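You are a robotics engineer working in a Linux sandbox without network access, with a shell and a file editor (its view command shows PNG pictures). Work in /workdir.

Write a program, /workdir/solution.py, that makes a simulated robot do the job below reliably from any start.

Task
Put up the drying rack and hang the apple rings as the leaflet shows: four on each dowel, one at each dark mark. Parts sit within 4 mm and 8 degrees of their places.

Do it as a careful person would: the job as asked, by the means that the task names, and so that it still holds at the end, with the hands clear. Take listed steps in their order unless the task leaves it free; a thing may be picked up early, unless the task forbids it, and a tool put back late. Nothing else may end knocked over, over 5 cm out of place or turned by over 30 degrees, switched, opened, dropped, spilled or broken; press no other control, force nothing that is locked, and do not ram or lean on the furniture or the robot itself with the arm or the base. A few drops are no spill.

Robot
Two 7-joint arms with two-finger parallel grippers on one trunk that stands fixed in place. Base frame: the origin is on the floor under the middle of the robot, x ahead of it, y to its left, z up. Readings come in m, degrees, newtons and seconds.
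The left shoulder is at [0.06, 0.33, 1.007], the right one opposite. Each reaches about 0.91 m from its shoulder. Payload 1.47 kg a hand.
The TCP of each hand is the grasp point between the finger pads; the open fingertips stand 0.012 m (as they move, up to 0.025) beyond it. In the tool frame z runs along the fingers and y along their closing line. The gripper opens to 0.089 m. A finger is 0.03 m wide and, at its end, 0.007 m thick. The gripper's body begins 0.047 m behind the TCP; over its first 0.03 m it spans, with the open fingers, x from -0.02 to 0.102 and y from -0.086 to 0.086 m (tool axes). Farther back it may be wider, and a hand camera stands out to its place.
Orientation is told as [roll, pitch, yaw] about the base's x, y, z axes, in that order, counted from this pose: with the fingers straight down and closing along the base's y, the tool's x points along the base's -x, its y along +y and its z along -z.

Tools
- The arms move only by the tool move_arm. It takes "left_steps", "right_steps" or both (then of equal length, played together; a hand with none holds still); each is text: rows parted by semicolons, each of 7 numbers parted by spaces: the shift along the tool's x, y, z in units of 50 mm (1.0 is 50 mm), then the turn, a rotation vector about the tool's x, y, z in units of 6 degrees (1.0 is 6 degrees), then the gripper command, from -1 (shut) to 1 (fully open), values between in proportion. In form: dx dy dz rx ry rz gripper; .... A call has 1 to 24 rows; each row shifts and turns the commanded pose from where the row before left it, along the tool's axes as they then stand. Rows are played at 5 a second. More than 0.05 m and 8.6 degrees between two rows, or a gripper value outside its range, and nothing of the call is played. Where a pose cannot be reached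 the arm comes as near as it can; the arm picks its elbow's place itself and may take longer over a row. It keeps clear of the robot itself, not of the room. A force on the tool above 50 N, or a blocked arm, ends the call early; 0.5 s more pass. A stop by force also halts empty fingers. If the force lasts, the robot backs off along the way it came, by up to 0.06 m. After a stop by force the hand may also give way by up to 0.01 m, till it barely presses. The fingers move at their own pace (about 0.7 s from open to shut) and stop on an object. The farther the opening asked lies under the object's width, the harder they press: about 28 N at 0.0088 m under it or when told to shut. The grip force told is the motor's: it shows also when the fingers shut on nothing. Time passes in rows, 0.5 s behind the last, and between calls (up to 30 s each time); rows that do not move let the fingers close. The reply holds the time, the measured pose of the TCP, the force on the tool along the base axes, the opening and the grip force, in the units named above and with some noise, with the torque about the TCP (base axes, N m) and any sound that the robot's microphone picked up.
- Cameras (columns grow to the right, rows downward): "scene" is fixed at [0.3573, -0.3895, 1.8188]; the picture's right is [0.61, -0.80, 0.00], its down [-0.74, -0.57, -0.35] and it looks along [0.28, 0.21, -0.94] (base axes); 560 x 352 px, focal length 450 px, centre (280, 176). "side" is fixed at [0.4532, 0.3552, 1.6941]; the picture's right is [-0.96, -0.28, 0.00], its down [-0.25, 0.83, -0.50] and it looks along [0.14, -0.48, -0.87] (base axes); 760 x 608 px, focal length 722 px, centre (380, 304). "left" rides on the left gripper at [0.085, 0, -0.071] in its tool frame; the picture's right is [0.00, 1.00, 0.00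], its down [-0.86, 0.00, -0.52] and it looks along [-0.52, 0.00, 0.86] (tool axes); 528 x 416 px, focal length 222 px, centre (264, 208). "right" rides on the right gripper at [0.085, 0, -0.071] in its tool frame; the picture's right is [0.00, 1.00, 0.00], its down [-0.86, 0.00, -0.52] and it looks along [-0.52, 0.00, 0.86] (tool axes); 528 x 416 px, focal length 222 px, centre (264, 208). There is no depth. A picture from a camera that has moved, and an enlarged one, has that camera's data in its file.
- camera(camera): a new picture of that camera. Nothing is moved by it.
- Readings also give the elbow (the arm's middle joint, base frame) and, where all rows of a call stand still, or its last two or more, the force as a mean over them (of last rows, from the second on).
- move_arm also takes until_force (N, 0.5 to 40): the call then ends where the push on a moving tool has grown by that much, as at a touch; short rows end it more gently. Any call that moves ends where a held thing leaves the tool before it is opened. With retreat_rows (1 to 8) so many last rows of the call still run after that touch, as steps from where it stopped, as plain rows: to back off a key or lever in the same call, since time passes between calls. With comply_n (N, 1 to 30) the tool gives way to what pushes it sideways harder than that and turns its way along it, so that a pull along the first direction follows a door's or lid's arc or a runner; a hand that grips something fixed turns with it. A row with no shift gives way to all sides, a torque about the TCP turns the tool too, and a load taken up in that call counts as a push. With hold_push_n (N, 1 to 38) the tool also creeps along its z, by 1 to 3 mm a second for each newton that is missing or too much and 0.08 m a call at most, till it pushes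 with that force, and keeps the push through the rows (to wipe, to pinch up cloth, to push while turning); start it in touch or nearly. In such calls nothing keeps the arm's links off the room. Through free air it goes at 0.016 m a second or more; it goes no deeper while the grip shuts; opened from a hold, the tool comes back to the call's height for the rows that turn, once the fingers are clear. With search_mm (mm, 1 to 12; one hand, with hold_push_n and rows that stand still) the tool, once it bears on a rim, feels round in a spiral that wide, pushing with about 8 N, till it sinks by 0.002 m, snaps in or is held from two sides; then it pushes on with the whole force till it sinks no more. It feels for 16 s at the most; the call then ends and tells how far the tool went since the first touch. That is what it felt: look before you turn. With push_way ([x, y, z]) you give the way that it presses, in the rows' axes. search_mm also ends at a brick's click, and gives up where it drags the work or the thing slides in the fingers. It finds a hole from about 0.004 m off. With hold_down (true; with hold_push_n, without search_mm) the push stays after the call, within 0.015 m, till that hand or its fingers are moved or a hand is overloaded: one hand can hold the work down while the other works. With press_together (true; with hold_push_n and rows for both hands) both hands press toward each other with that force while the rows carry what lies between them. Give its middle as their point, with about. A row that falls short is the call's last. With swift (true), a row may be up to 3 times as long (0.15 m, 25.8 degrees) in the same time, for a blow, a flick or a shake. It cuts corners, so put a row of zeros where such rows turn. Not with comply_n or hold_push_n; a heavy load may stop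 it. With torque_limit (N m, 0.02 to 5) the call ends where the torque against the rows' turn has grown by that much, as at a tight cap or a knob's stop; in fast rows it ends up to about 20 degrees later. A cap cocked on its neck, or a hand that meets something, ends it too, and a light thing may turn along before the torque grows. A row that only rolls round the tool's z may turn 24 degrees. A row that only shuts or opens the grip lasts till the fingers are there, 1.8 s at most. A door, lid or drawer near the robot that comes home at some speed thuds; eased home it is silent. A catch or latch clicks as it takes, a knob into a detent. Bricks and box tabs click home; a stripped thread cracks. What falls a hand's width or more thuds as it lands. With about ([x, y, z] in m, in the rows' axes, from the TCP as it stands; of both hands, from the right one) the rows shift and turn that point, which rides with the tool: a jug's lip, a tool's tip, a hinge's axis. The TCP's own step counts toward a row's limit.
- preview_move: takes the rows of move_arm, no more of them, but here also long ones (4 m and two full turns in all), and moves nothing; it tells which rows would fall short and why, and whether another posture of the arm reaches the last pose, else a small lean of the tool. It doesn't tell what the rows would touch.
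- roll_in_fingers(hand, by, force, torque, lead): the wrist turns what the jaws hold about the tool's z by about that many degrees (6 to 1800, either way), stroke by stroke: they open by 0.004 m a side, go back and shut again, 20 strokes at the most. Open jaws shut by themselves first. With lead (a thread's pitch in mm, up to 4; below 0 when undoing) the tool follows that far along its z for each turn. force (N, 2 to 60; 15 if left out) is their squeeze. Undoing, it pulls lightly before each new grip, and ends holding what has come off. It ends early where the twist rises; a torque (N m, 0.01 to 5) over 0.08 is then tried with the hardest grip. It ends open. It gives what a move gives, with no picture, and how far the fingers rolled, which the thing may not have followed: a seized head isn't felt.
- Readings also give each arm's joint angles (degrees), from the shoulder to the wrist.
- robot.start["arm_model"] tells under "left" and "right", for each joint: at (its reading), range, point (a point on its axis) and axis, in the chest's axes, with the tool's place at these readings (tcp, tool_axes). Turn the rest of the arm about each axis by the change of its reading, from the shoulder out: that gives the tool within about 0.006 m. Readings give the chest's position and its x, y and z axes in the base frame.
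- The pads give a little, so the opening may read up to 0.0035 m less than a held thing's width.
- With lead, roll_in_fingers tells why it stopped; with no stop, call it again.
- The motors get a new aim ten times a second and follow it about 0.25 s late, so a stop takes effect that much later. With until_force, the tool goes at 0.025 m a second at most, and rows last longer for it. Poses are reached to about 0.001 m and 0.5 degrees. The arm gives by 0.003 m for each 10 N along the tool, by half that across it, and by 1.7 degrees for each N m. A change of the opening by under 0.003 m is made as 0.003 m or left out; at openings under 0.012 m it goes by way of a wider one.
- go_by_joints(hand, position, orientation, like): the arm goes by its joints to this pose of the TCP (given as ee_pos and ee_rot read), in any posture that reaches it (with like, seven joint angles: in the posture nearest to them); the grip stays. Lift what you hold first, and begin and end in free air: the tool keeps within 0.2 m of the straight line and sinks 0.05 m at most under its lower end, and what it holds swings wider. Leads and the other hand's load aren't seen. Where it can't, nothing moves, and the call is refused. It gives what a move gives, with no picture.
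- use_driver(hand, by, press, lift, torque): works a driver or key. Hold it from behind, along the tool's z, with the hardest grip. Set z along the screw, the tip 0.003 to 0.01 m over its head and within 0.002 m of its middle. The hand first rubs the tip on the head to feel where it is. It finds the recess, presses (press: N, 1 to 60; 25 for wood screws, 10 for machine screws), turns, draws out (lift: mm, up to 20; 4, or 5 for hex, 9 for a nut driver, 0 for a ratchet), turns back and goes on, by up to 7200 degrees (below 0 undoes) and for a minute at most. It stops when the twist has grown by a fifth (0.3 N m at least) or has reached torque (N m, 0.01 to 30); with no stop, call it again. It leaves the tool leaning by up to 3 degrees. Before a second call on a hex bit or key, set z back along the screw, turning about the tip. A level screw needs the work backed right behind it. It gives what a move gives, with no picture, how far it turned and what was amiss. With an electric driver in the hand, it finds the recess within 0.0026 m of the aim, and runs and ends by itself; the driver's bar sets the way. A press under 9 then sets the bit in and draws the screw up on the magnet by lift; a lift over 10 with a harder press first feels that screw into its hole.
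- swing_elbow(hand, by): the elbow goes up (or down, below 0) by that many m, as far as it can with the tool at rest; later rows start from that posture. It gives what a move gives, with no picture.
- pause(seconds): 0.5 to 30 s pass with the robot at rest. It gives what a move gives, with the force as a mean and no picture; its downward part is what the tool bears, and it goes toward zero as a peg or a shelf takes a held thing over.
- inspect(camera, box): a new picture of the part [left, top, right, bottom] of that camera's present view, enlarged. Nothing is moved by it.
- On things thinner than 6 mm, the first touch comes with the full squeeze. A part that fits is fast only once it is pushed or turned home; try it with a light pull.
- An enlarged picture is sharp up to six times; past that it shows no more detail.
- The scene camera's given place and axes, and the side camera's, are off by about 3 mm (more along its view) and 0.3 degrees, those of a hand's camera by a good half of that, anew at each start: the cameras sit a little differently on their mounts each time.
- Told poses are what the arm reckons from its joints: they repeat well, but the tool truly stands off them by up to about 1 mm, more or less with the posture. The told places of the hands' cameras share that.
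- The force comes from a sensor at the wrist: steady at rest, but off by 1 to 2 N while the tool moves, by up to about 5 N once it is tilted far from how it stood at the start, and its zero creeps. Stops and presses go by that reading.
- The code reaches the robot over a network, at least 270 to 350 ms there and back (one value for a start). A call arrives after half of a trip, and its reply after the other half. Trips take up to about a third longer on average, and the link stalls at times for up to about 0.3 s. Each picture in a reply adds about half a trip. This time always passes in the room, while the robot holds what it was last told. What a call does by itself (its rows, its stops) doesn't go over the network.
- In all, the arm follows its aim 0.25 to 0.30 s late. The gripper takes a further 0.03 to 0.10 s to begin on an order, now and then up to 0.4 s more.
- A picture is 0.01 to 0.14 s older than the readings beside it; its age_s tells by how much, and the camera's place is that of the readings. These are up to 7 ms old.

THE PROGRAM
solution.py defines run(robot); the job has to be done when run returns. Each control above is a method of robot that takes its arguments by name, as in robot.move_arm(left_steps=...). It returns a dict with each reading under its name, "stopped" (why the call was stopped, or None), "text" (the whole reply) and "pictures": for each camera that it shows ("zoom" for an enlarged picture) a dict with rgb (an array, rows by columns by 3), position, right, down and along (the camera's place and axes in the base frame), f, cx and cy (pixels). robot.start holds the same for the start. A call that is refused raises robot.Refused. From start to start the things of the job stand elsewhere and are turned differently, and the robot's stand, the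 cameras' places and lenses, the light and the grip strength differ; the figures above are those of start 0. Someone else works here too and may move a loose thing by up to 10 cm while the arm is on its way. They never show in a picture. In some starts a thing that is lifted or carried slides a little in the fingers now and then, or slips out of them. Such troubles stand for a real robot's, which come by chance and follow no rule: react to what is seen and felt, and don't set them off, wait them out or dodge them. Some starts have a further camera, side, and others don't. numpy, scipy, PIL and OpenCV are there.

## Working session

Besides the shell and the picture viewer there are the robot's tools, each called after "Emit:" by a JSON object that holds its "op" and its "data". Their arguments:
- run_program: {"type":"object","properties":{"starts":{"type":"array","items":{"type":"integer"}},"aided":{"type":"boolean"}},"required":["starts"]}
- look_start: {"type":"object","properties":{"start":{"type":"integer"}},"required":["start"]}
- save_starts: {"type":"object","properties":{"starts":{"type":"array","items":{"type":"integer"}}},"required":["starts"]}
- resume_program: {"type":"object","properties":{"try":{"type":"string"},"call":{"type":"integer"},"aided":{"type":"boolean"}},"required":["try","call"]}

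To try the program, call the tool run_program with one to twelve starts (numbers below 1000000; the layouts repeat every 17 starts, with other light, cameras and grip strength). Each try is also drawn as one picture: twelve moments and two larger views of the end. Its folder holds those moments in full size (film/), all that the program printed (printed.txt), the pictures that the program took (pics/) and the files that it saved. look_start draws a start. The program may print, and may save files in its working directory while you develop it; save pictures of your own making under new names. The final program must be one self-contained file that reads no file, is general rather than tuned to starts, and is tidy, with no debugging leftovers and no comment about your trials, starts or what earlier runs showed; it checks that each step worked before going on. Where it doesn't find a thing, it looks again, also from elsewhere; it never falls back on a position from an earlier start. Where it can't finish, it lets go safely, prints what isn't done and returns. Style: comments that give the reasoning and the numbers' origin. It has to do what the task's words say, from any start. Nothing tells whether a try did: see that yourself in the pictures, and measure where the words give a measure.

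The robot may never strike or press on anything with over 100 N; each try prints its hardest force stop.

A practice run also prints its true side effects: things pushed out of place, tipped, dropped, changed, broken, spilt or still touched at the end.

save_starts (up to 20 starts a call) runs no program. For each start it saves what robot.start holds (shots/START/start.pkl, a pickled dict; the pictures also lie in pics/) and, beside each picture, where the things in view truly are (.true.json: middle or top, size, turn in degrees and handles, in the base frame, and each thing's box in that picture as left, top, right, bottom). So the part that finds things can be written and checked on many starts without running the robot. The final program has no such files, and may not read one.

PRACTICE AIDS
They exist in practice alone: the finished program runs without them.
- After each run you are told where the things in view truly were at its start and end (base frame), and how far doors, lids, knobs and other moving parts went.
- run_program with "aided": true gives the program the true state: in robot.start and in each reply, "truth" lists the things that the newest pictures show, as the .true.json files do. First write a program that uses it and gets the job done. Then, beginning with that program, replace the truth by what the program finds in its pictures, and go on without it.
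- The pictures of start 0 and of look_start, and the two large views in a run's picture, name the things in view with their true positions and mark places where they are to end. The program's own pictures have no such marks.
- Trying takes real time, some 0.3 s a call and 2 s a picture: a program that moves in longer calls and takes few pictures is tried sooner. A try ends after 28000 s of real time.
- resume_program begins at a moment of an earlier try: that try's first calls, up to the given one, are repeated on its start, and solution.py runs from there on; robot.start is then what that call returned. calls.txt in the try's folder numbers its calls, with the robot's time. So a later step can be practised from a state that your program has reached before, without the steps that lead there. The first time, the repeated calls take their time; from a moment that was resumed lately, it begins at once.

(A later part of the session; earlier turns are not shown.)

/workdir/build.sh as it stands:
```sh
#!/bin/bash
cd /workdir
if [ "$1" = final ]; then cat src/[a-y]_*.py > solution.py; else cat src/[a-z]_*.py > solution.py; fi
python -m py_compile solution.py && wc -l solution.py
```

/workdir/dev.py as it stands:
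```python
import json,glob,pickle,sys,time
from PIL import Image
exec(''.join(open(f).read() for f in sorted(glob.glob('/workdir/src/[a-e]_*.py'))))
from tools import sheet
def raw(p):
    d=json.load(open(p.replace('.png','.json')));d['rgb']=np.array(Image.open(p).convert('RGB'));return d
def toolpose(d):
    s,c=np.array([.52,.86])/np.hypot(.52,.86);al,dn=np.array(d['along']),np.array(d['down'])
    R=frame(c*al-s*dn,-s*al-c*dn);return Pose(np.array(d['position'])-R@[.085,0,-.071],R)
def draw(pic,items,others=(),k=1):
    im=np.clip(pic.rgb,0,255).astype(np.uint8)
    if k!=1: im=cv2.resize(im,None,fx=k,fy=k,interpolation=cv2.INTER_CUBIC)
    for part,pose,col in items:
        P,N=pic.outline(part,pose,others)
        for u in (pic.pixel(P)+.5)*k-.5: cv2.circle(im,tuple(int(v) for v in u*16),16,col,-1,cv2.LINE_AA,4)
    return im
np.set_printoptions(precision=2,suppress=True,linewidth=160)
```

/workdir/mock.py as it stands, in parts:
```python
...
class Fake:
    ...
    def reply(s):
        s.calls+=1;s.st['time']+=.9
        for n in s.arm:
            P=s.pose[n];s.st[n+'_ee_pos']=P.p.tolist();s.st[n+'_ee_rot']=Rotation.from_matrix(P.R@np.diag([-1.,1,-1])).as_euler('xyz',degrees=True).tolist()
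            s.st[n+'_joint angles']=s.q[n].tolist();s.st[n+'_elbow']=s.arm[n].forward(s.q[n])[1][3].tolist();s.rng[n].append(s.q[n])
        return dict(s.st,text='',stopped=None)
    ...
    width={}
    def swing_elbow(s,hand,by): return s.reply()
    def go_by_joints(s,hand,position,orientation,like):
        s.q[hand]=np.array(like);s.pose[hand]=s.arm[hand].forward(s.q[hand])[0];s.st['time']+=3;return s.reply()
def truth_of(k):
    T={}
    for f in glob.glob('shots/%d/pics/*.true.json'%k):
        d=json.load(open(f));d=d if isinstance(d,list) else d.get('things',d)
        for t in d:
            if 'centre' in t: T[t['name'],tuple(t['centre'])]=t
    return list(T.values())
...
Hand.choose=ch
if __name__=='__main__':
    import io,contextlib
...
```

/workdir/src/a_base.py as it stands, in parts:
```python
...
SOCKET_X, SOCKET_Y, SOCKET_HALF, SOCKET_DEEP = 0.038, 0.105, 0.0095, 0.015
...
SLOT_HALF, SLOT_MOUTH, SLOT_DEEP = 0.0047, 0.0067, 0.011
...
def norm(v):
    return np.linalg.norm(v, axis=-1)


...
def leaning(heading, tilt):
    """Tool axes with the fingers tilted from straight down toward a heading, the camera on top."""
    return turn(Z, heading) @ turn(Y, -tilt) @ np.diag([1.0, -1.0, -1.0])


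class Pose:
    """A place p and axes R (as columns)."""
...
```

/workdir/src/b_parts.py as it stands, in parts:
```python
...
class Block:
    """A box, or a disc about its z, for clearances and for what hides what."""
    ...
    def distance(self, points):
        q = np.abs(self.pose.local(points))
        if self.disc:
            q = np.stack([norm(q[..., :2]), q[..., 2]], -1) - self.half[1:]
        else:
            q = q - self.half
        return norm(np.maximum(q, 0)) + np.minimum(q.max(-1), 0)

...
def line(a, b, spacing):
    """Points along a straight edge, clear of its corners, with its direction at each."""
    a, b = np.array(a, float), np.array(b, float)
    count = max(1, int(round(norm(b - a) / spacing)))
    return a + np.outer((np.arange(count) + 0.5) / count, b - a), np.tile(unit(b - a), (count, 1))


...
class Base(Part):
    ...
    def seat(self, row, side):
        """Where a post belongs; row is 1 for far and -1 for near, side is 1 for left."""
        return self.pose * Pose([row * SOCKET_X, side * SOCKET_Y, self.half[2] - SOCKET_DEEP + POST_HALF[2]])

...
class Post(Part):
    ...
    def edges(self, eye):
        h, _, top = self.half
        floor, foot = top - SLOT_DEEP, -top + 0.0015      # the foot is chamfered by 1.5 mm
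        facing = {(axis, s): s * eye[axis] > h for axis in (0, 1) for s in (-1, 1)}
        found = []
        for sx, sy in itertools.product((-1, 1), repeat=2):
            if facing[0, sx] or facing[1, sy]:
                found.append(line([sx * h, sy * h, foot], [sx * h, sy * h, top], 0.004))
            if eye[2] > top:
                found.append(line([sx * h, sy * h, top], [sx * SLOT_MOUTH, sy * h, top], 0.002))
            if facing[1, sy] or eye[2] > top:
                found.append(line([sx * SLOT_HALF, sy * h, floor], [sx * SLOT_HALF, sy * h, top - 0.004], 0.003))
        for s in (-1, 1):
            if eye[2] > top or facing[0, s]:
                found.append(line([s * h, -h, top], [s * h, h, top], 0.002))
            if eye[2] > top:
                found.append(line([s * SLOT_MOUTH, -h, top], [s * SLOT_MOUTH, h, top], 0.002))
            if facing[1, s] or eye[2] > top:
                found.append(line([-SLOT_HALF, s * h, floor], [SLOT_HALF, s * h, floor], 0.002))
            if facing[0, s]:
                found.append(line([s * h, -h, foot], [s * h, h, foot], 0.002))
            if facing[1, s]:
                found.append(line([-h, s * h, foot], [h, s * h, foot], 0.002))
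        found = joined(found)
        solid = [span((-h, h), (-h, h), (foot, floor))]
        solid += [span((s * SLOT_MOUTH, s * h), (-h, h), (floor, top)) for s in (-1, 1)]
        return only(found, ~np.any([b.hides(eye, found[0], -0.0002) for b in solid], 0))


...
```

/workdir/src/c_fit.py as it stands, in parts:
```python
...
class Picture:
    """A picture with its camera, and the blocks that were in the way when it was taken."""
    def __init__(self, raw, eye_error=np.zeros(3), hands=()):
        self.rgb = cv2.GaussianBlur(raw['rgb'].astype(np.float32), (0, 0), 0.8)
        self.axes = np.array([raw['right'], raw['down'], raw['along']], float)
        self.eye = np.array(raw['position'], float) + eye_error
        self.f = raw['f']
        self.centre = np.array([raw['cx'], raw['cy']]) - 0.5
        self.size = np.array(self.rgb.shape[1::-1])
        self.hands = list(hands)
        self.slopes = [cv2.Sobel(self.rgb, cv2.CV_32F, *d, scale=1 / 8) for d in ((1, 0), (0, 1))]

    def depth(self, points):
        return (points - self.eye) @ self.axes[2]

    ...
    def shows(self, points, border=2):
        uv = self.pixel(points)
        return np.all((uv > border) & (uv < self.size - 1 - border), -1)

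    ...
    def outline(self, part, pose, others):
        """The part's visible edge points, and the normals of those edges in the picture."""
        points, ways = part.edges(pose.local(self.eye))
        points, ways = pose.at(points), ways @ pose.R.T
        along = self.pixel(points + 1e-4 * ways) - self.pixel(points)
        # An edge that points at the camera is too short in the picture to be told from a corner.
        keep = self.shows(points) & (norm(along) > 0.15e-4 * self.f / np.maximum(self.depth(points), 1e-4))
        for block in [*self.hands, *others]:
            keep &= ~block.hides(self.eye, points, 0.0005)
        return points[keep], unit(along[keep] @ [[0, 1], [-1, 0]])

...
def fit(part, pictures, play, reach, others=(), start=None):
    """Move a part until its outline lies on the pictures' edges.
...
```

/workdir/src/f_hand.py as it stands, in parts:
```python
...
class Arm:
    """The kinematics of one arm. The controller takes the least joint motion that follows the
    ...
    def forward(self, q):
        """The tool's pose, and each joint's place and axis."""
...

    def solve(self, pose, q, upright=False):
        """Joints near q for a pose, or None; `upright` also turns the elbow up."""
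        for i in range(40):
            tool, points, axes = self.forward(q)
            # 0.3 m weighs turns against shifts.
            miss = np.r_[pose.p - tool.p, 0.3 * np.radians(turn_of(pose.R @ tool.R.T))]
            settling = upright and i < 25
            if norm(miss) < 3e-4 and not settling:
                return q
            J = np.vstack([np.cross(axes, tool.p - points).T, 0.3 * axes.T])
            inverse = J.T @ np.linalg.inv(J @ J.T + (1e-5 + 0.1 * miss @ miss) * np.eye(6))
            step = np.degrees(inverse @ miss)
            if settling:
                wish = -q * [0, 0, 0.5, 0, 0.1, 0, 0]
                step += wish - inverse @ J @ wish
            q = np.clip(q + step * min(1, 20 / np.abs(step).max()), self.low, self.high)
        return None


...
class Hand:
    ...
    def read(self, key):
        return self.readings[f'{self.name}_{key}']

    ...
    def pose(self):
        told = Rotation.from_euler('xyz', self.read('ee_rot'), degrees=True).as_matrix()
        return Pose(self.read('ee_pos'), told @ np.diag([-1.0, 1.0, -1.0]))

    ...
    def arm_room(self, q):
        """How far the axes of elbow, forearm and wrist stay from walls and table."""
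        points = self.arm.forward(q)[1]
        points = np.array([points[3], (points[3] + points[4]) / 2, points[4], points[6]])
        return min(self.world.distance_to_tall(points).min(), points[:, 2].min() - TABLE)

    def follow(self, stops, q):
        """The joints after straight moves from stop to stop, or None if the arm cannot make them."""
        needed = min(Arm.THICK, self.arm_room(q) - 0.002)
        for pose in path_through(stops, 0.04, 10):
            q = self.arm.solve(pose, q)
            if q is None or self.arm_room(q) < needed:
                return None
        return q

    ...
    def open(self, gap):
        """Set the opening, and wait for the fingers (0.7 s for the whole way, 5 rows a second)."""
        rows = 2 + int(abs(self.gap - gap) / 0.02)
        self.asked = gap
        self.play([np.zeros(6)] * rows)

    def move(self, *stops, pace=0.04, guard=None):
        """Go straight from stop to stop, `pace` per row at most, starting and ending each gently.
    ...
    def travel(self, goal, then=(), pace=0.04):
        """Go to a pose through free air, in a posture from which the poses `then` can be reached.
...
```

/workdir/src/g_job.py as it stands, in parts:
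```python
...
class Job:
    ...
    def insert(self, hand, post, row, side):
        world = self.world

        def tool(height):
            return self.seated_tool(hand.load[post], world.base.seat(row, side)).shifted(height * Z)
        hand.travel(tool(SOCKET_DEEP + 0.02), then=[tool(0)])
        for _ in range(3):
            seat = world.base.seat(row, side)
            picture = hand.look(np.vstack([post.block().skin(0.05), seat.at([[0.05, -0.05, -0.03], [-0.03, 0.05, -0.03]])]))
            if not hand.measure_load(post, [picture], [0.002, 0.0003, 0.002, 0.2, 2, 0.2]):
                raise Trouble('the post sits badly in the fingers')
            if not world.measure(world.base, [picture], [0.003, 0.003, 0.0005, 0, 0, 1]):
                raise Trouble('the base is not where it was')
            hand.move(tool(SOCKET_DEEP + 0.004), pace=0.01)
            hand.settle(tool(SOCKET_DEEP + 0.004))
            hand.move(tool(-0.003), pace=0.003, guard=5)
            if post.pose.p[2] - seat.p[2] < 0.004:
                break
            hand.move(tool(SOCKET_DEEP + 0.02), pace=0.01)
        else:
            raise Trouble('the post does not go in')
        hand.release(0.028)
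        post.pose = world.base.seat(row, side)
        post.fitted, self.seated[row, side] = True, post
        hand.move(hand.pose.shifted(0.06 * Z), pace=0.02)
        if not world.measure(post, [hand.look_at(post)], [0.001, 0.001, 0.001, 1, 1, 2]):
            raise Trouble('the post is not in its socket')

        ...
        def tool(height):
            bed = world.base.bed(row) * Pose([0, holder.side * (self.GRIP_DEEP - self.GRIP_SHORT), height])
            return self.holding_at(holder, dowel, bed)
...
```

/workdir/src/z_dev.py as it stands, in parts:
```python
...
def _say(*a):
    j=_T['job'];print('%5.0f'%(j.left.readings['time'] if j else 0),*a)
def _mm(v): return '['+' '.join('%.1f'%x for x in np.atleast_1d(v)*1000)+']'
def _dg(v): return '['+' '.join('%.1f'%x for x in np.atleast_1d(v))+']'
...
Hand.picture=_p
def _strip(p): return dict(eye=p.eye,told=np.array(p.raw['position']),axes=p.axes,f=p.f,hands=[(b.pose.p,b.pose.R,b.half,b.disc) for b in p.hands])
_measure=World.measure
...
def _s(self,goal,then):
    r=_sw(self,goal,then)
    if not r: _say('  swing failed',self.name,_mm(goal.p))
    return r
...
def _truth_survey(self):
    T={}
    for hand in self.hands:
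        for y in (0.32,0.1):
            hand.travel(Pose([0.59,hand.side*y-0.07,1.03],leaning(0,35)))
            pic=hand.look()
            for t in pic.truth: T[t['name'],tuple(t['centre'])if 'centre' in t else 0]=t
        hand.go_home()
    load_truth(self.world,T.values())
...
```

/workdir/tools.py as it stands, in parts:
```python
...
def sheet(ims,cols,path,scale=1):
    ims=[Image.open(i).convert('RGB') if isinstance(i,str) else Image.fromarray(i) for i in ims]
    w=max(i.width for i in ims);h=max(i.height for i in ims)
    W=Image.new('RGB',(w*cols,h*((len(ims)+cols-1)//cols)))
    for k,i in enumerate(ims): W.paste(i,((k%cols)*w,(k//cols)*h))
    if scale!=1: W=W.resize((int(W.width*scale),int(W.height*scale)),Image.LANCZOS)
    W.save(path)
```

Emit:
{"op": "run_program", "data": {"starts": [0,3,11,12], "aided": true}}

```text
start 0: the program ran to its end; ended at 36 s after 23 calls; force stops 0; side effects: none; picture: runs/013_start0/film.png
truly, at the start (base frame, m): drying rack base middle [0.724, -0.151, 0.76], turned -91.0 degrees; forked post middle [0.556, 0.164, 0.793], turned -115.0 degrees; forked post middle [0.563, 0.091, 0.793], turned -80.0 degrees; forked post middle [0.573, -0.338, 0.793], turned -98.0 degrees; forked post middle [0.554, -0.383, 0.793], turned -68.0 degrees; wooden dowel middle [0.564, -0.121, 0.768], turned -87.0 degrees; apple ring middle [0.646, 0.199, 0.76], turned -86.0 degrees; apple ring middle [0.643, 0.067, 0.76], turned -61.0 degrees; apple ring middle [0.814, 0.162, 0.758], turned -103.0 degrees; apple ring middle [0.756, 0.072, 0.76], turned -90.0 degrees; wooden dowel middle [0.608, -0.119, 0.768], turned -87.0 degrees; apple ring middle [0.644, -0.404, 0.76], turned -86.0 degrees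; apple ring middle [0.627, -0.545, 0.759], turned 53.0 degrees; apple ring middle [0.75, -0.375, 0.76], turned 108.0 degrees; apple ring middle [0.731, -0.515, 0.76], turned 143.0 degrees; dowel rest middle [0.586, -0.12, 0.759], turned -87.0 degrees
truly, at the end (base frame, m): drying rack base middle [0.724, -0.151, 0.76], turned -91.0 degrees; forked post middle [0.556, 0.164, 0.793], turned -115.0 degrees; forked post middle [0.563, 0.091, 0.793], turned -80.0 degrees; forked post middle [0.573, -0.338, 0.793], turned -98.0 degrees; forked post middle [0.554, -0.383, 0.793], turned -68.0 degrees; wooden dowel middle [0.564, -0.121, 0.768], turned -87.0 degrees; apple ring middle [0.646, 0.199, 0.76], turned -86.0 degrees; apple ring middle [0.643, 0.067, 0.76], turned -61.0 degrees; apple ring middle [0.814, 0.162, 0.758], turned -103.0 degrees; apple ring middle [0.756, 0.072, 0.76], turned -90.0 degrees; wooden dowel middle [0.608, -0.119, 0.768], turned -87.0 degrees; apple ring middle [0.644, -0.404, 0.76], turned -86.0 degrees; apple ring middle [0.627, -0.545, 0.759], turned 53.0 degrees; apple ring middle [0.75, -0.375, 0.76], turned 108.0 degrees; apple ring middle [0.731, -0.515, 0.76], turned 143.0 degrees; small blue board middle [0.711, 0.116, 0.753], turned -90.0 degrees
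truly, parts that move: white tart box lid flap turns from 90 (shut) to 0 (open) degrees: 0 at the start, 0 to 0 on the way, 0 at the end
<run_path>.Trouble: the post is not where it was

start 3: the program ran to its end; ended at 36 s after 23 calls; force stops 0; side effects: none; picture: runs/013_start3/film.png
truly, at the start (base frame, m): drying rack base middle [0.727, -0.106, 0.76], turned -84.0 degrees; forked post middle [0.523, 0.082, 0.793], turned -80.0 degrees; forked post middle [0.575, 0.064, 0.793], turned -61.0 degrees; forked post middle [0.584, -0.323, 0.793], turned -107.0 degrees; forked post middle [0.564, -0.267, 0.793], turned -125.0 degrees; wooden dowel middle [0.556, -0.104, 0.768], turned -96.0 degrees; apple ring middle [0.654, 0.207, 0.76], turned -79.0 degrees; apple ring middle [0.65, 0.117, 0.76], turned 84.0 degrees; apple ring middle [0.781, 0.267, 0.76], turned 29.0 degrees; apple ring middle [0.758, 0.136, 0.76], turned -79.0 degrees; wooden dowel middle [0.6, -0.108, 0.768], turned -96.0 degrees; apple ring middle [0.655, -0.334, 0.76], turned -53.0 degrees; apple ring middle [0.705, -0.432, 0.76], turned -164.0 degrees; apple ring middle [0.755, -0.302, 0.76], turned -89.0 degrees; apple ring middle [0.916, -0.425, 0.754], turned -8.0 degrees; door middle [-0.05, -0.672, 0.999], turned to 0.0 degrees (shut 0.0, open 100.0)
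truly, at the end (base frame, m): drying rack base middle [0.727, -0.106, 0.76], turned -84.0 degrees; forked post middle [0.523, 0.082, 0.793], turned -80.0 degrees; forked post middle [0.575, 0.064, 0.793], turned -61.0 degrees; forked post middle [0.584, -0.323, 0.793], turned -107.0 degrees; forked post middle [0.564, -0.267, 0.793], turned -125.0 degrees; wooden dowel middle [0.556, -0.104, 0.768], turned -96.0 degrees; apple ring middle [0.654, 0.207, 0.76], turned -79.0 degrees; apple ring middle [0.65, 0.117, 0.76], turned 84.0 degrees; apple ring middle [0.781, 0.267, 0.76], turned 29.0 degrees; apple ring middle [0.758, 0.136, 0.76], turned -79.0 degrees; wooden dowel middle [0.6, -0.108, 0.768], turned -96.0 degrees; apple ring middle [0.655, -0.334, 0.76], turned -53.0 degrees; apple ring middle [0.705, -0.432, 0.76], turned -164.0 degrees; apple ring middle [0.755, -0.302, 0.76], turned -89.0 degrees; apple ring middle [0.916, -0.425, 0.754], turned -8.0 degrees; dowel rest middle [0.577, -0.106, 0.759], turned -96.0 degrees
truly, parts that move: door turns from 0 (shut) to 100 (open) degrees: 0 at the start, 0 to 0 on the way, 0 at the end
<run_path>.Trouble: the post is not where it was

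start 11: the program ran to its end; ended at 10 s after 7 calls; force stops 0; side effects: none; picture: runs/013_start11/film.png
truly, at the start (base frame, m): drying rack base middle [0.737, -0.052, 0.76], turned -86.0 degrees; forked post middle [0.562, 0.198, 0.793], turned -51.0 degrees; forked post middle [0.56, 0.14, 0.793], turned -93.0 degrees; forked post middle [0.595, -0.19, 0.793], turned -91.0 degrees; forked post middle [0.533, -0.343, 0.793], turned -121.0 degrees; wooden dowel middle [0.55, -0.019, 0.768], turned -99.0 degrees; apple ring middle [0.66, 0.258, 0.76], turned -94.0 degrees; apple ring middle [0.654, 0.169, 0.76], turned -94.0 degrees; apple ring middle [0.883, 0.264, 0.754], turned -82.0 degrees; apple ring middle [0.747, 0.147, 0.76], turned 151.0 degrees; wooden dowel middle [0.594, -0.026, 0.768], turned -99.0 degrees; apple ring middle [0.639, -0.261, 0.76], turned -147.0 degrees; apple ring middle [0.634, -0.431, 0.754], turned -60.0 degrees; apple ring middle [0.754, -0.24, 0.76], turned 68.0 degrees; apple ring middle [0.777, -0.375, 0.76], turned 83.0 degrees; small blue board middle [0.717, -0.3, 0.753], turned -90.0 degrees
truly, at the end (base frame, m): drying rack base middle [0.737, -0.052, 0.76], turned -86.0 degrees; forked post middle [0.562, 0.198, 0.793], turned -51.0 degrees; forked post middle [0.56, 0.14, 0.793], turned -93.0 degrees; forked post middle [0.595, -0.19, 0.793], turned -91.0 degrees; forked post middle [0.533, -0.343, 0.793], turned -121.0 degrees; wooden dowel middle [0.55, -0.019, 0.768], turned -99.0 degrees; apple ring middle [0.66, 0.258, 0.76], turned -94.0 degrees; apple ring middle [0.654, 0.169, 0.76], turned -94.0 degrees; apple ring middle [0.883, 0.264, 0.754], turned -82.0 degrees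; apple ring middle [0.747, 0.147, 0.76], turned 151.0 degrees; wooden dowel middle [0.594, -0.026, 0.768], turned -99.0 degrees; apple ring middle [0.639, -0.261, 0.76], turned -147.0 degrees; apple ring middle [0.634, -0.431, 0.754], turned -60.0 degrees; apple ring middle [0.754, -0.24, 0.76], turned 68.0 degrees; apple ring middle [0.777, -0.375, 0.76], turned 83.0 degrees; small blue board middle [0.717, -0.3, 0.753], turned -90.0 degrees
<run_path>.Trouble: the right hand has no free way

start 12: the program ran to its end; ended at 36 s after 24 calls; force stops 0; side effects: none; picture: runs/013_start12/film.png
truly, at the start (base frame, m): drying rack base middle [0.725, -0.156, 0.76], turned -100.0 degrees; forked post middle [0.568, 0.111, 0.793], turned -82.0 degrees; forked post middle [0.54, 0.058, 0.793], turned -95.0 degrees; forked post middle [0.571, -0.296, 0.793], turned -80.0 degrees; forked post middle [0.559, -0.367, 0.793], turned -109.0 degrees; wooden dowel middle [0.55, -0.138, 0.768], turned -92.0 degrees; apple ring middle [0.646, 0.215, 0.76], turned 101.0 degrees; apple ring middle [0.64, 0.127, 0.76], turned 69.0 degrees; apple ring middle [0.809, 0.177, 0.76], turned 43.0 degrees; apple ring middle [0.733, 0.073, 0.76], turned -109.0 degrees; wooden dowel middle [0.594, -0.139, 0.768], turned -92.0 degrees; apple ring middle [0.649, -0.426, 0.76], turned -143.0 degrees; apple ring middle [0.612, -0.516, 0.759], turned 155.0 degrees; apple ring middle [0.905, -0.399, 0.754], turned 115.0 degrees; apple ring middle [0.735, -0.547, 0.758], turned 88.0 degrees; dowel rest middle [0.572, -0.139, 0.759], turned -92.0 degrees
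truly, at the end (base frame, m): drying rack base middle [0.725, -0.156, 0.76], turned -100.0 degrees; forked post middle [0.568, 0.111, 0.793], turned -82.0 degrees; forked post middle [0.54, 0.058, 0.793], turned -95.0 degrees; forked post middle [0.571, -0.296, 0.793], turned -80.0 degrees; forked post middle [0.559, -0.367, 0.793], turned -109.0 degrees; wooden dowel middle [0.55, -0.138, 0.768], turned -92.0 degrees; apple ring middle [0.646, 0.215, 0.76], turned 101.0 degrees; apple ring middle [0.64, 0.127, 0.76], turned 69.0 degrees; apple ring middle [0.809, 0.177, 0.76], turned 43.0 degrees; apple ring middle [0.733, 0.073, 0.76], turned -109.0 degrees; wooden dowel middle [0.594, -0.139, 0.768], turned -92.0 degrees; apple ring middle [0.649, -0.426, 0.76], turned -143.0 degrees; apple ring middle [0.612, -0.516, 0.759], turned 155.0 degrees; apple ring middle [0.905, -0.399, 0.754], turned 115.0 degrees; apple ring middle [0.735, -0.547, 0.758], turned 88.0 degrees; small blue board middle [0.705, 0.13, 0.753], turned -109.0 degrees
truly, parts that move: white tart box lid flap turns from 90 (shut) to 0 (open) degrees: 0 at the start, 0 to 0 on the way, 0 at the end
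<run_path>.Trouble: the post is not where it was
```

```bash
cd /workdir; for k in 0 3 11 12; do echo == $k; grep -v "^  File\|^    [a-zA-Z_]\|END" runs/013_start$k/log.txt | cut -c1-220; done; cat runs/013_start11/calls.txt; ls runs/013_start0/pics
```

```text
== 0
    6   calibrate left True [0.8 -0.9 -1.1]
   12   calibrate right True [0.1 -0.2 2.4]
   27 > set_post 1 1
   34   m0 set_post Post FAIL 0.00 0 moved [0.0 0.0 0.0] 0.0 err [0.0 0.0 0.5] true -80.0 0 axis [0.0 0.0 90.0]
EXC Traceback (most recent call last):
         ~~~~^^^^^^^
    ~~~~~~~~~~~~~^^
    ~~~~~~~~~~~~~^^^^^^^^^^^
<run_path>.Trouble: the post is not where it was

   34 finished
== 3
    6   calibrate left True [-1.7 1.8 0.8]
   12   calibrate right True [-0.4 1.1 0.1]
   27 > set_post 1 1
   34   m0 set_post Post FAIL 0.00 0 moved [0.0 0.0 0.0] 0.0 err [0.0 0.0 0.5] true -80.0 0 axis [0.0 0.0 90.0]
EXC Traceback (most recent call last):
         ~~~~^^^^^^^
    ~~~~~~~~~~~~~^^
    ~~~~~~~~~~~~~^^^^^^^^^^^
<run_path>.Trouble: the post is not where it was

   34 finished
== 11
    7   calibrate left True [0.5 0.5 0.7]
    7   swing failed right [620.0 -250.0 1020.0]
    7   swing failed right [580.0 -300.0 1000.0]
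EXC Traceback (most recent call last):
         ~~~~^^^^^^^
    ~~~~~~~~~~~~~^^
    ~~~~~~~~~~~^^^^^^^^^^^^^^^^^^^^^^^^^^^^^^^^^^^^^^^^^^^^^^^^^^^^^^
<run_path>.Trouble: the right hand has no free way

    7 finished
== 12
    7   calibrate left True [0.1 0.3 -0.5]
   14   calibrate right True [1.2 1.8 1.3]
   28 > set_post 1 1
   34   m0 set_post Post FAIL 0.00 0 moved [0.0 0.0 0.0] 0.0 err [0.0 0.0 0.5] true -95.0 0 axis [0.0 0.0 90.0]
EXC Traceback (most recent call last):
         ~~~~^^^^^^^
    ~~~~~~~~~~~~~^^
    ~~~~~~~~~~~~~^^^^^^^^^^^
<run_path>.Trouble: the post is not where it was

   34 finished
1 1.9 s swing_elbow
2 5.4 s go_by_joints
3 7.3 s move_arm
4 7.6 s inspect
5 8.3 s camera
6 8.8 s camera
7 9.3 s camera
000_left.json
000_left.png
000_right.json
000_right.png
000_scene.json
000_scene.png
000_side.json
000_side.png
004_zoom.json
004_zoom.png
008_zoom.json
008_zoom.png
010_left.json
010_left.png
013_left.json
013_left.png
017_right.json
017_right.png
019_right.json
019_right.png
025_zoom.json
025_zoom.png
026_scene.json
026_scene.png
027_left.json
027_left.png
028_right.json
028_right.png
```

```bash
cd /workdir && python - <<'E'
from tools import *
d='runs/013_start0/pics/'
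sheet([d+f+'.png' for f in ('004_zoom','025_zoom','027_left','010_left','013_left','019_right')],3,'pics/a.png',0.8)
E
cat runs/013_start0/pics/025_zoom.json; cat runs/013_start0/pics/027_left.json
```

```text
{"position": [0.5862, 0.0954, 1.0022], "right": [0.1792, -0.9838, 0.0016], "down": [-0.9813, -0.1788, -0.0717], "along": [0.0708, 0.0114, -0.9974], "f": 1106.5, "cx": 259.0, "cy": -18.6, "age_s": 0.077}{"position": [0.5861, 0.0954, 1.0021], "right": [0.1791, -0.9838, 0.0015], "down": [-0.9813, -0.1788, -0.0716], "along": [0.0707, 0.0114, -0.9975], "f": 222.1, "cx": 264.0, "cy": 208.0, "age_s": 0.08}
```

View /workdir/pics/a.png

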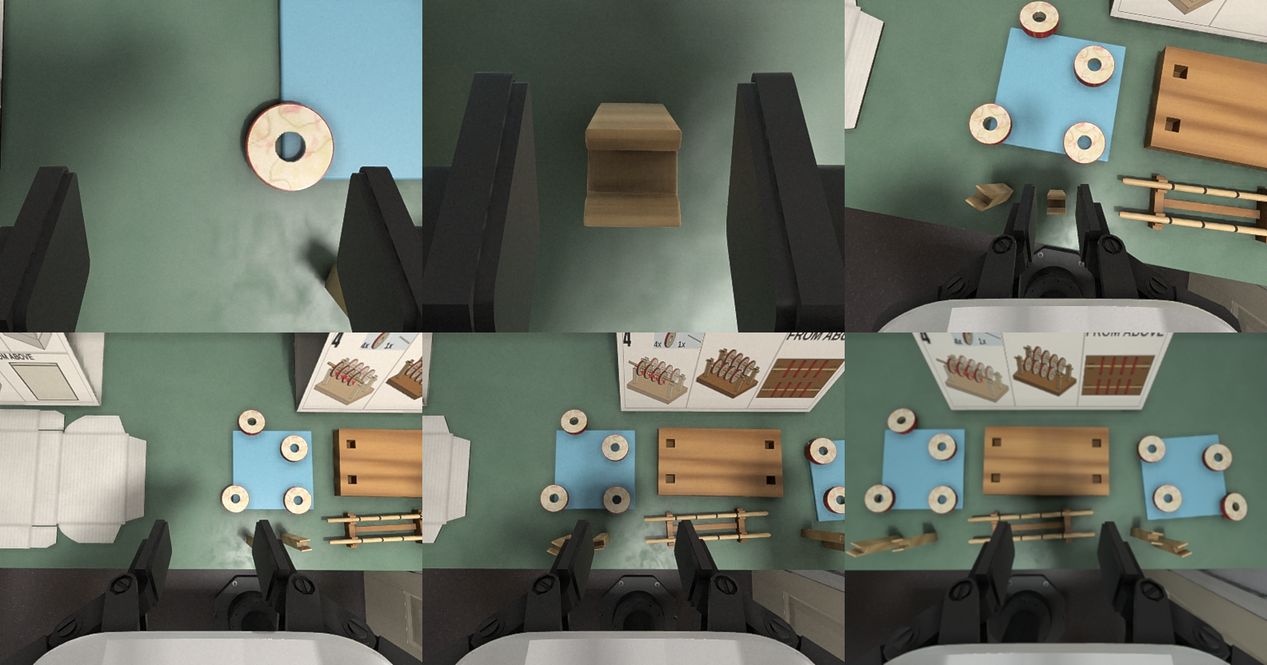

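```bash
cd /workdir && python - <<'E'
s=open('src/c_fit.py').read()
s=s.replace("self.hands = list(hands)","self.hands = [b for b in hands if b.distance(self.eye) > 0.005]       # without the camera itself")
open('src/c_fit.py','w').write(s)
s=open('mock.py').read()
s=s.replace("    def swing_elbow(s,hand,by): return s.reply()","""    def swing_elbow(s,hand,by):
        A=s.arm[hand];q=s.q[hand]
        for i in range(200):
            t,p,a=A.forward(q);J=np.vstack([np.cross(a,t.p-p).T,a.T]);n=np.linalg.svd(J)[2][-1]
            c=[A.solve(s.pose[hand],q+d*n) for d in(2,-2)];c=[x for x in c if x is not None]
            b=max(c,key=lambda x:A.forward(x)[1][3][2])
            if A.forward(b)[1][3][2]<=p[3][2]+1e-5:break
            q=b
        s.q[hand]=q;_say('swung',q.round());return s.reply()""")
open('mock.py','w').write(s)
E
python mock.py 11; head -8 pics/mock11.txt
```

```text
11 cpu 12 sim 513 calls 251 swingfail 0 MOCK 0 ok
    0 swung [ 125.  -17. -117.  101.  -16.   71. -168.]
    9 > set_post 1 1
    9    choose cost 0.0 room 5.0 height 56.7 set_post
   19   grasp True 0.018 5 J [23.3 13.9 -7.3 131.4 -83.9 6.1 95.7]
   36 > set_post -1 1
   36    choose cost 0.0 room 5.0 height 56.7 set_post
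   47   grasp True 0.018 5 J [25.7 14.3 -2.8 128.1 -59.7 35.1 111.7]
   68 > set_post 1 -1
```

```bash
cd /workdir && python - <<'E'
s=open('src/f_hand.py').read()
s=s.replace('''        for i in range(40):
            tool, points''','''        low, high = np.minimum(self.low, q - 0.5), np.maximum(self.high, q + 0.5)     # it may start in the margin
        for i in range(40):
            tool, points''').replace("self.low, self.high)\n        return None","low, high)\n        return None")
s=s.replace('''            if q is None or self.arm_room(q) < needed:
                return None''','''            if q is None or self.arm_room(q) < needed or np.any(self.arm.strain(q) > allowed):
                return None''').replace('''        needed = min(Arm.THICK, self.arm_room(q) - 0.002)
''','''        needed, allowed = min(Arm.THICK, self.arm_room(q) - 0.002), self.arm.strain(q) + 1
''')
s=s.replace('''    def solve(self''','''    def strain(self, q):
        """How far each joint is into the margin at its ends."""
        return np.maximum(0, np.maximum(self.low - q, q - self.high))

    def solve(self''')
open('src/f_hand.py','w').write(s)
s=open('src/z_dev.py').read()
s=s.replace("_say('  swing failed',self.name,_mm(goal.p))","_say('  swing failed',self.name,_mm(goal.p),_dg(self.joints))")
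s=s.replace("""        for y in (0.32,0.1):
            hand.travel(Pose([0.59,hand.side*y-0.07,1.03],leaning(0,35)))""","""        for x,y in ((0.6,0.32),(0.5,0.26),(0.54,0.08)):
            hand.travel(Pose([x,hand.side*y-0.07,1.03],leaning(0,35)))""")
open('src/z_dev.py','w').write(s)
E
python mock.py 11 1; ./build.sh
```

```text
11 cpu 11 sim 513 calls 251 swingfail 0 MOCK 0 ok
1 cpu 11 sim 513 calls 251 swingfail 1 MOCK 0 ok
1328 solution.py
```

Emit:
{"op": "run_program", "data": {"starts": [0,11], "aided": true}}

```text
start 0: the program ran to its end; ended at 51 s after 33 calls; force stops 0; side effects: none; picture: runs/014_start0/film.png
truly, at the start (base frame, m): drying rack base middle [0.724, -0.151, 0.76], turned -91.0 degrees; forked post middle [0.556, 0.164, 0.793], turned -115.0 degrees; forked post middle [0.563, 0.091, 0.793], turned -80.0 degrees; forked post middle [0.573, -0.338, 0.793], turned -98.0 degrees; forked post middle [0.554, -0.383, 0.793], turned -68.0 degrees; wooden dowel middle [0.564, -0.121, 0.768], turned -87.0 degrees; apple ring middle [0.646, 0.199, 0.76], turned -86.0 degrees; apple ring middle [0.643, 0.067, 0.76], turned -61.0 degrees; apple ring middle [0.814, 0.162, 0.758], turned -103.0 degrees; apple ring middle [0.756, 0.072, 0.76], turned -90.0 degrees; wooden dowel middle [0.608, -0.119, 0.768], turned -87.0 degrees; apple ring middle [0.644, -0.404, 0.76], turned -86.0 degrees; apple ring middle [0.627, -0.545, 0.759], turned 53.0 degrees; apple ring middle [0.75, -0.375, 0.76], turned 108.0 degrees; apple ring middle [0.731, -0.515, 0.76], turned 143.0 degrees; dowel rest middle [0.586, -0.12, 0.759], turned -87.0 degrees
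truly, at the end (base frame, m): drying rack base middle [0.724, -0.151, 0.76], turned -91.0 degrees; forked post middle [0.556, 0.164, 0.793], turned -115.0 degrees; forked post middle [0.77, -0.12, 0.779], turned -124.0 degrees; forked post middle [0.573, -0.338, 0.793], turned -98.0 degrees; forked post middle [0.554, -0.383, 0.793], turned -68.0 degrees; wooden dowel middle [0.564, -0.121, 0.768], turned -87.0 degrees; apple ring middle [0.646, 0.199, 0.76], turned -86.0 degrees; apple ring middle [0.643, 0.067, 0.76], turned -61.0 degrees; apple ring middle [0.814, 0.162, 0.758], turned -103.0 degrees; apple ring middle [0.756, 0.072, 0.76], turned -90.0 degrees; wooden dowel middle [0.608, -0.119, 0.768], turned -87.0 degrees; apple ring middle [0.644, -0.404, 0.76], turned -86.0 degrees; apple ring middle [0.627, -0.545, 0.759], turned 53.0 degrees; apple ring middle [0.75, -0.375, 0.76], turned 108.0 degrees; apple ring middle [0.731, -0.515, 0.76], turned 143.0 degrees; drying rack leaflet middle [0.939, -0.15, 0.883], turned -90.0 degrees
truly, parts that move: white tart box lid flap turns from 90 (shut) to 0 (open) degrees: 0 at the start, 0 to 0 on the way, 0 at the end
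<run_path>.Slipped: the left hand lost what it held

start 11: the program ran to its end; ended at 81 s after 53 calls; force stops 0; side effects: ar post1 is still touched; picture: runs/014_start11/film.png
truly, at the start (base frame, m): drying rack base middle [0.737, -0.052, 0.76], turned -86.0 degrees; forked post middle [0.562, 0.198, 0.793], turned -51.0 degrees; forked post middle [0.56, 0.14, 0.793], turned -93.0 degrees; forked post middle [0.595, -0.19, 0.793], turned -91.0 degrees; forked post middle [0.533, -0.343, 0.793], turned -121.0 degrees; wooden dowel middle [0.55, -0.019, 0.768], turned -99.0 degrees; apple ring middle [0.66, 0.258, 0.76], turned -94.0 degrees; apple ring middle [0.654, 0.169, 0.76], turned -94.0 degrees; apple ring middle [0.883, 0.264, 0.754], turned -82.0 degrees; apple ring middle [0.747, 0.147, 0.76], turned 151.0 degrees; wooden dowel middle [0.594, -0.026, 0.768], turned -99.0 degrees; apple ring middle [0.639, -0.261, 0.76], turned -147.0 degrees; apple ring middle [0.634, -0.431, 0.754], turned -60.0 degrees; apple ring middle [0.754, -0.24, 0.76], turned 68.0 degrees; apple ring middle [0.777, -0.375, 0.76], turned 83.0 degrees; small blue board middle [0.717, -0.3, 0.753], turned -90.0 degrees
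truly, at the end (base frame, m): drying rack base middle [0.737, -0.052, 0.76], turned -86.0 degrees; forked post middle [0.691, 0.052, 0.834], turned -87.0 degrees; forked post middle [0.768, 0.055, 0.799], turned -87.0 degrees; forked post middle [0.595, -0.19, 0.793], turned -91.0 degrees; forked post middle [0.533, -0.343, 0.793], turned -121.0 degrees; wooden dowel middle [0.55, -0.019, 0.768], turned -99.0 degrees; apple ring middle [0.66, 0.258, 0.76], turned -94.0 degrees; apple ring middle [0.654, 0.169, 0.76], turned -94.0 degrees; apple ring middle [0.883, 0.264, 0.754], turned -82.0 degrees; apple ring middle [0.747, 0.147, 0.76], turned 151.0 degrees; wooden dowel middle [0.594, -0.026, 0.768], turned -99.0 degrees; apple ring middle [0.639, -0.261, 0.76], turned -147.0 degrees; apple ring middle [0.634, -0.431, 0.754], turned -60.0 degrees; apple ring middle [0.754, -0.24, 0.76], turned 68.0 degrees; apple ring middle [0.777, -0.375, 0.76], turned 83.0 degrees; dowel rest middle [0.571, -0.023, 0.759], turned -99.0 degrees
<run_path>.Trouble: the post sits badly in the fingers
```

```bash
cd /workdir; cat > lg.sh <<'E'
#!/bin/bash
for d in "$@"; do echo == $d; grep -v "^  File\|^    [a-zA-Z_]\|^ *~\|^$\|EXC" runs/$d/log.txt | cut -c1-200; done
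E
chmod +x lg.sh; ./lg.sh 014_start0 014_start11 | grep -v END; tail -8 runs/014_start0/calls.txt; ls runs/014_start11/pics/*.png | tail -9
```

```text
== 014_start0
    6   calibrate left True [0.7 -0.9 -1.2]
   12   calibrate right True [0.3 -0.1 2.2]
   31 > set_post 1 1
   38   m0 set_post Post ok 0.73 63 moved [-1.0 0.2 -0.2] 0.6 err [-1.0 0.2 0.3] true -80.0 0 axis [0.0 0.0 90.0]
   43   grasp True 0.018 27.8 J [30.9 16.7 -3.5 126.4 -68.0 20.6 98.8]
   46 ! left heard: thud
   46 ! left stopped (left hand): the held thing left the tool; the commanded pose is now the measured one
<run_path>.Slipped: the left hand lost what it held
   49 finished
== 014_start11
    7   calibrate left True [0.4 0.2 1.2]
   15   calibrate right True [-0.1 1.2 0.1]
   34 > set_post 1 1
   41   m0 set_post Post ok 0.74 63 moved [0.0 0.2 -0.2] 0.6 err [0.0 0.2 0.3] true -93.0 0 axis [0.0 0.0 90.0]
   46   grasp True 0.018 28.5 J [15.7 13.8 0.2 131.4 -84.7 6.9 95.0]
   54   m1 insert Post ok 0.70 52 moved [-0.7 -0.2 -3.6] 0.6 err [-1.7 0.2 -4.3] true -86.0 1 axis [-0.6 0.0 89.4]
   54   m2 insert Base ok 0.96 31 moved [-1.3 0.3 0.0] 0.6 err [-1.3 0.3 0.0] true -86.0 0 axis [-3.4 86.6 0.0]
   61   m3 insert Post ok 0.63 54 moved [0.3 0.2 -0.4] 0.3 err [-0.2 0.6 -0.9] true -87.0 0 axis [0.1 0.2 89.8]
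   61 > set_post -1 1
   67   m4 set_post Post ok 0.67 63 moved [0.1 -0.3 -0.1] 0.1 err [0.1 -0.3 0.4] true -51.0 0 axis [0.0 0.0 90.0]
   72   grasp True 0.018 27.9 J [27.0 14.3 -4.4 128.2 -58.9 34.3 111.0]
   79   m5 insert Post FAIL 0.58 49 moved [-0.5 0.1 -1.2] 0.1 err [-0.4 -0.6 -2.2] true -87.0 0 axis [-0.1 -0.2 89.8]
<run_path>.Trouble: the post sits badly in the fingers
   79 finished
26 41.5 s move_arm
27 43.2 s move_arm
28 44.4 s move_arm
29 46.4 s move_arm
30 49.0 s go_by_joints
31 49.3 s camera
32 49.8 s camera
33 50.4 s camera
runs/014_start11/pics/025_right.png
runs/014_start11/pics/031_zoom.png
runs/014_start11/pics/041_zoom.png
runs/014_start11/pics/048_zoom.png
runs/014_start11/pics/053_zoom.png
runs/014_start11/pics/063_zoom.png
runs/014_start11/pics/064_scene.png
runs/014_start11/pics/065_left.png
runs/014_start11/pics/066_right.png
```

View /workdir/runs/014_start0/film.png

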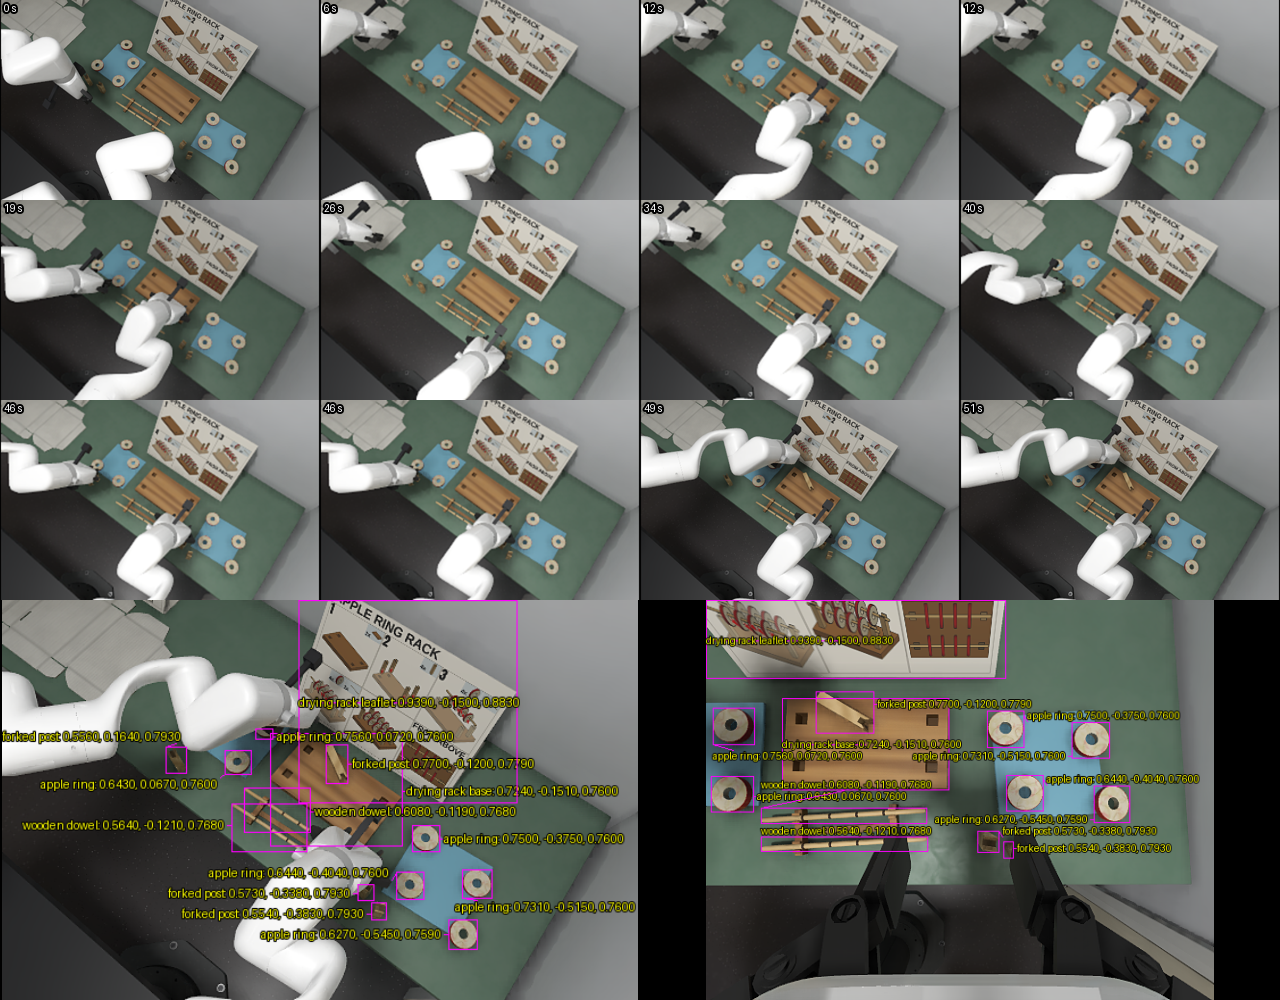

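```bash
cd /workdir && cat > fits.py <<'E'
from dev import *
import os
def load(run):
    L=pickle.load(open('runs/%s/fits.pkl'%run,'rb'));J={}
    for f in glob.glob('runs/%s/pics/*.json'%run):
        if f.endswith('true.json'): continue
        d=json.load(open(f));J[f]=d
    for e in L:
        for p in e['pics']:
            c=[f for f,d in J.items() if abs(d['f']-p['f'])<.06 and norm(np.array(d['position'])-p['told'])<2e-4 and ('cx' not in p or abs(d['cx']-p['cx'])+abs(d['cy']-p['cy'])<.2)]
            p['file']=sorted(c)[0].replace('.json','.png') if c else None
    return L
def pictures(e):
    out=[]
    for p in e['pics']:
        r=raw(p['file']);out.append(Picture(r,p['eye']-p['told'],[Block(Pose(a,R),h,d) for a,R,h,d in p['hands']]))
    return out
def part(e): return globals()[e['kind']](Pose(*e['before']))
def others(e): return [Block(Pose(a,R),h,d) for a,R,h,d in e['others']]
def show(e,pose=None):
    P=part(e);return [draw(p,[(P,P.pose,(0,0,255)),(P,pose or Pose(*e['after']),(255,0,0))],others(e)) for p in pictures(e)]
if __name__=='__main__':
    ims=[];cache={}
    for a in sys.argv[1:]:
        run,ns=a.split(':');L=cache.setdefault(run,load(run))
        for n in ns.split(','): ims+=show(L[int(n)])
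    sheet(ims,min(3,len(ims)),'pics/f.png',1 if len(ims)<3 else .85)
E
sed -i "s/axes=p.axes,f=p.f,/axes=p.axes,f=p.f,cx=p.raw['cx'],cy=p.raw['cy'],/" src/z_dev.py; python fits.py 014_start11:0,1,2,3,4,5
```

```text
(no output)
```

View /workdir/pics/f.png

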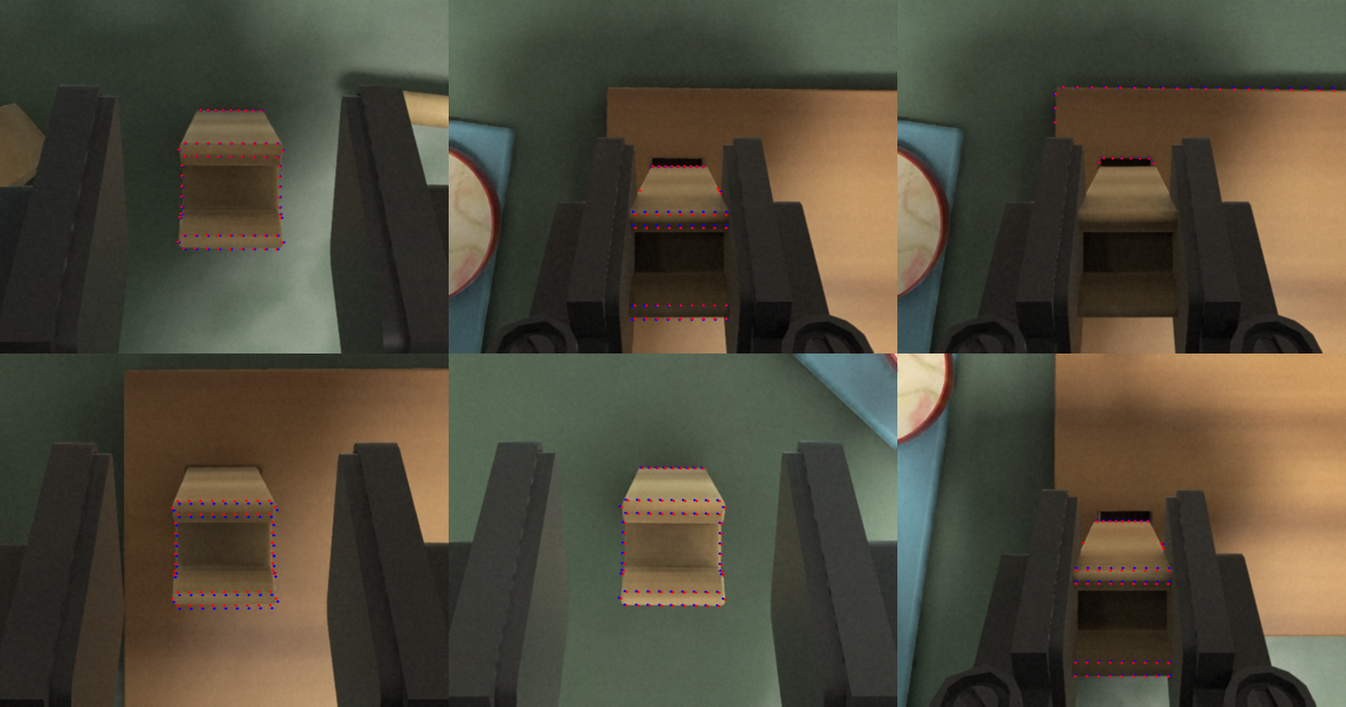

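```bash
cd /workdir && python - <<'E'
s=open('src/b_parts.py').read()
s=s.replace('''            if eye[2] > top:
                found.append(line([s * SLOT_MOUTH, -h, top], [s * SLOT_MOUTH, h, top], 0.002))
''','''            if eye[2] > top and s * eye[0] > SLOT_HALF:
                found.append(line([s * SLOT_HALF, -h, flare], [s * SLOT_HALF, h, flare], 0.002))
''').replace("floor, foot = top - SLOT_DEEP, -top + 0.0015      # the foot is chamfered by 1.5 mm","floor, flare, foot = top - SLOT_DEEP, top - 0.004, -top + 0.0015       # the foot is chamfered")
s=s.replace("[sx * SLOT_HALF, sy * h, top - 0.004]","[sx * SLOT_HALF, sy * h, flare]")
s=s.replace('''            if eye[2] > top:
                found.append(line([sx * h, sy * h, top], [sx * SLOT_MOUTH, sy * h, top], 0.002))
''','''            if eye[2] > top or facing[1, sy]:
                found.append(line([sx * SLOT_HALF, sy * h, flare], [sx * SLOT_MOUTH, sy * h, top], 0.002))
''')
open('src/b_parts.py','w').write(s)
s=open('src/c_fit.py').read()
s=s.replace('''        # An edge that points at the camera is too short in the picture to be told from a corner.
        keep = self.shows(points) & (norm(along) > 0.15e-4 * self.f / np.maximum(self.depth(points), 1e-4))
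''','''        # An edge that points nearly at the camera is short in the picture: thin its points out.
        extent = norm(along) * np.maximum(self.depth(points), 1e-4) / (1e-4 * self.f)
        keep = self.shows(points) & (np.diff(np.floor(np.cumsum(np.minimum(2.5 * extent, 1))), prepend=0) > 0)
''')
open('src/c_fit.py','w').write(s)
s=open('src/g_job.py').read()
s=s.replace('''            hand.move(tool(-0.003), pace=0.003, guard=5)
            if post.pose.p[2] - seat.p[2] < 0.004:''','''            hand.move(tool(-0.006), pace=0.003, guard=5)
            if post.pose.p[2] - seat.p[2] < SOCKET_DEEP / 2:''')
s=s.replace("[0.002, 0.0003, 0.002, 0.2, 2, 0.2]","[0.002, 0.0003, 0.001, 0.2, 2, 0.2]")
open('src/g_job.py','w').write(s)
E
cat > t3.py <<'E'
from fits import *
ims=[]
for run in sys.argv[2:]:
  for e in load(run):
    if e['kind']!=sys.argv[1]: continue
    P=part(e);pose,sup,n=fit(P,pictures(e),e['play'],e['reach'],others(e))
    print(run,e['n'],e['who'],'%.2f'%sup,n,(pose.p-e['truth']['centre'])*1000 if e['truth'] else None);ims+=show(e,pose)
sheet(ims[:6],3,'pics/f.png',.85)
E
python t3.py Post 014_start11 014_start0
```

```text
014_start11 0 set_post 0.84 66 [-0.01  0.22  0.19]
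014_start11 1 insert 0.85 45 [-1.18  0.26 -2.42]
014_start11 3 insert 0.79 55 [-0.52  0.7  -1.21]
014_start11 4 set_post 0.84 66 [ 0.06 -0.34  0.3 ]
014_start11 5 insert 0.85 45 [-0.49 -0.53 -2.32]
014_start0 0 set_post 0.88 65 [-0.97  0.18  0.2 ]
```

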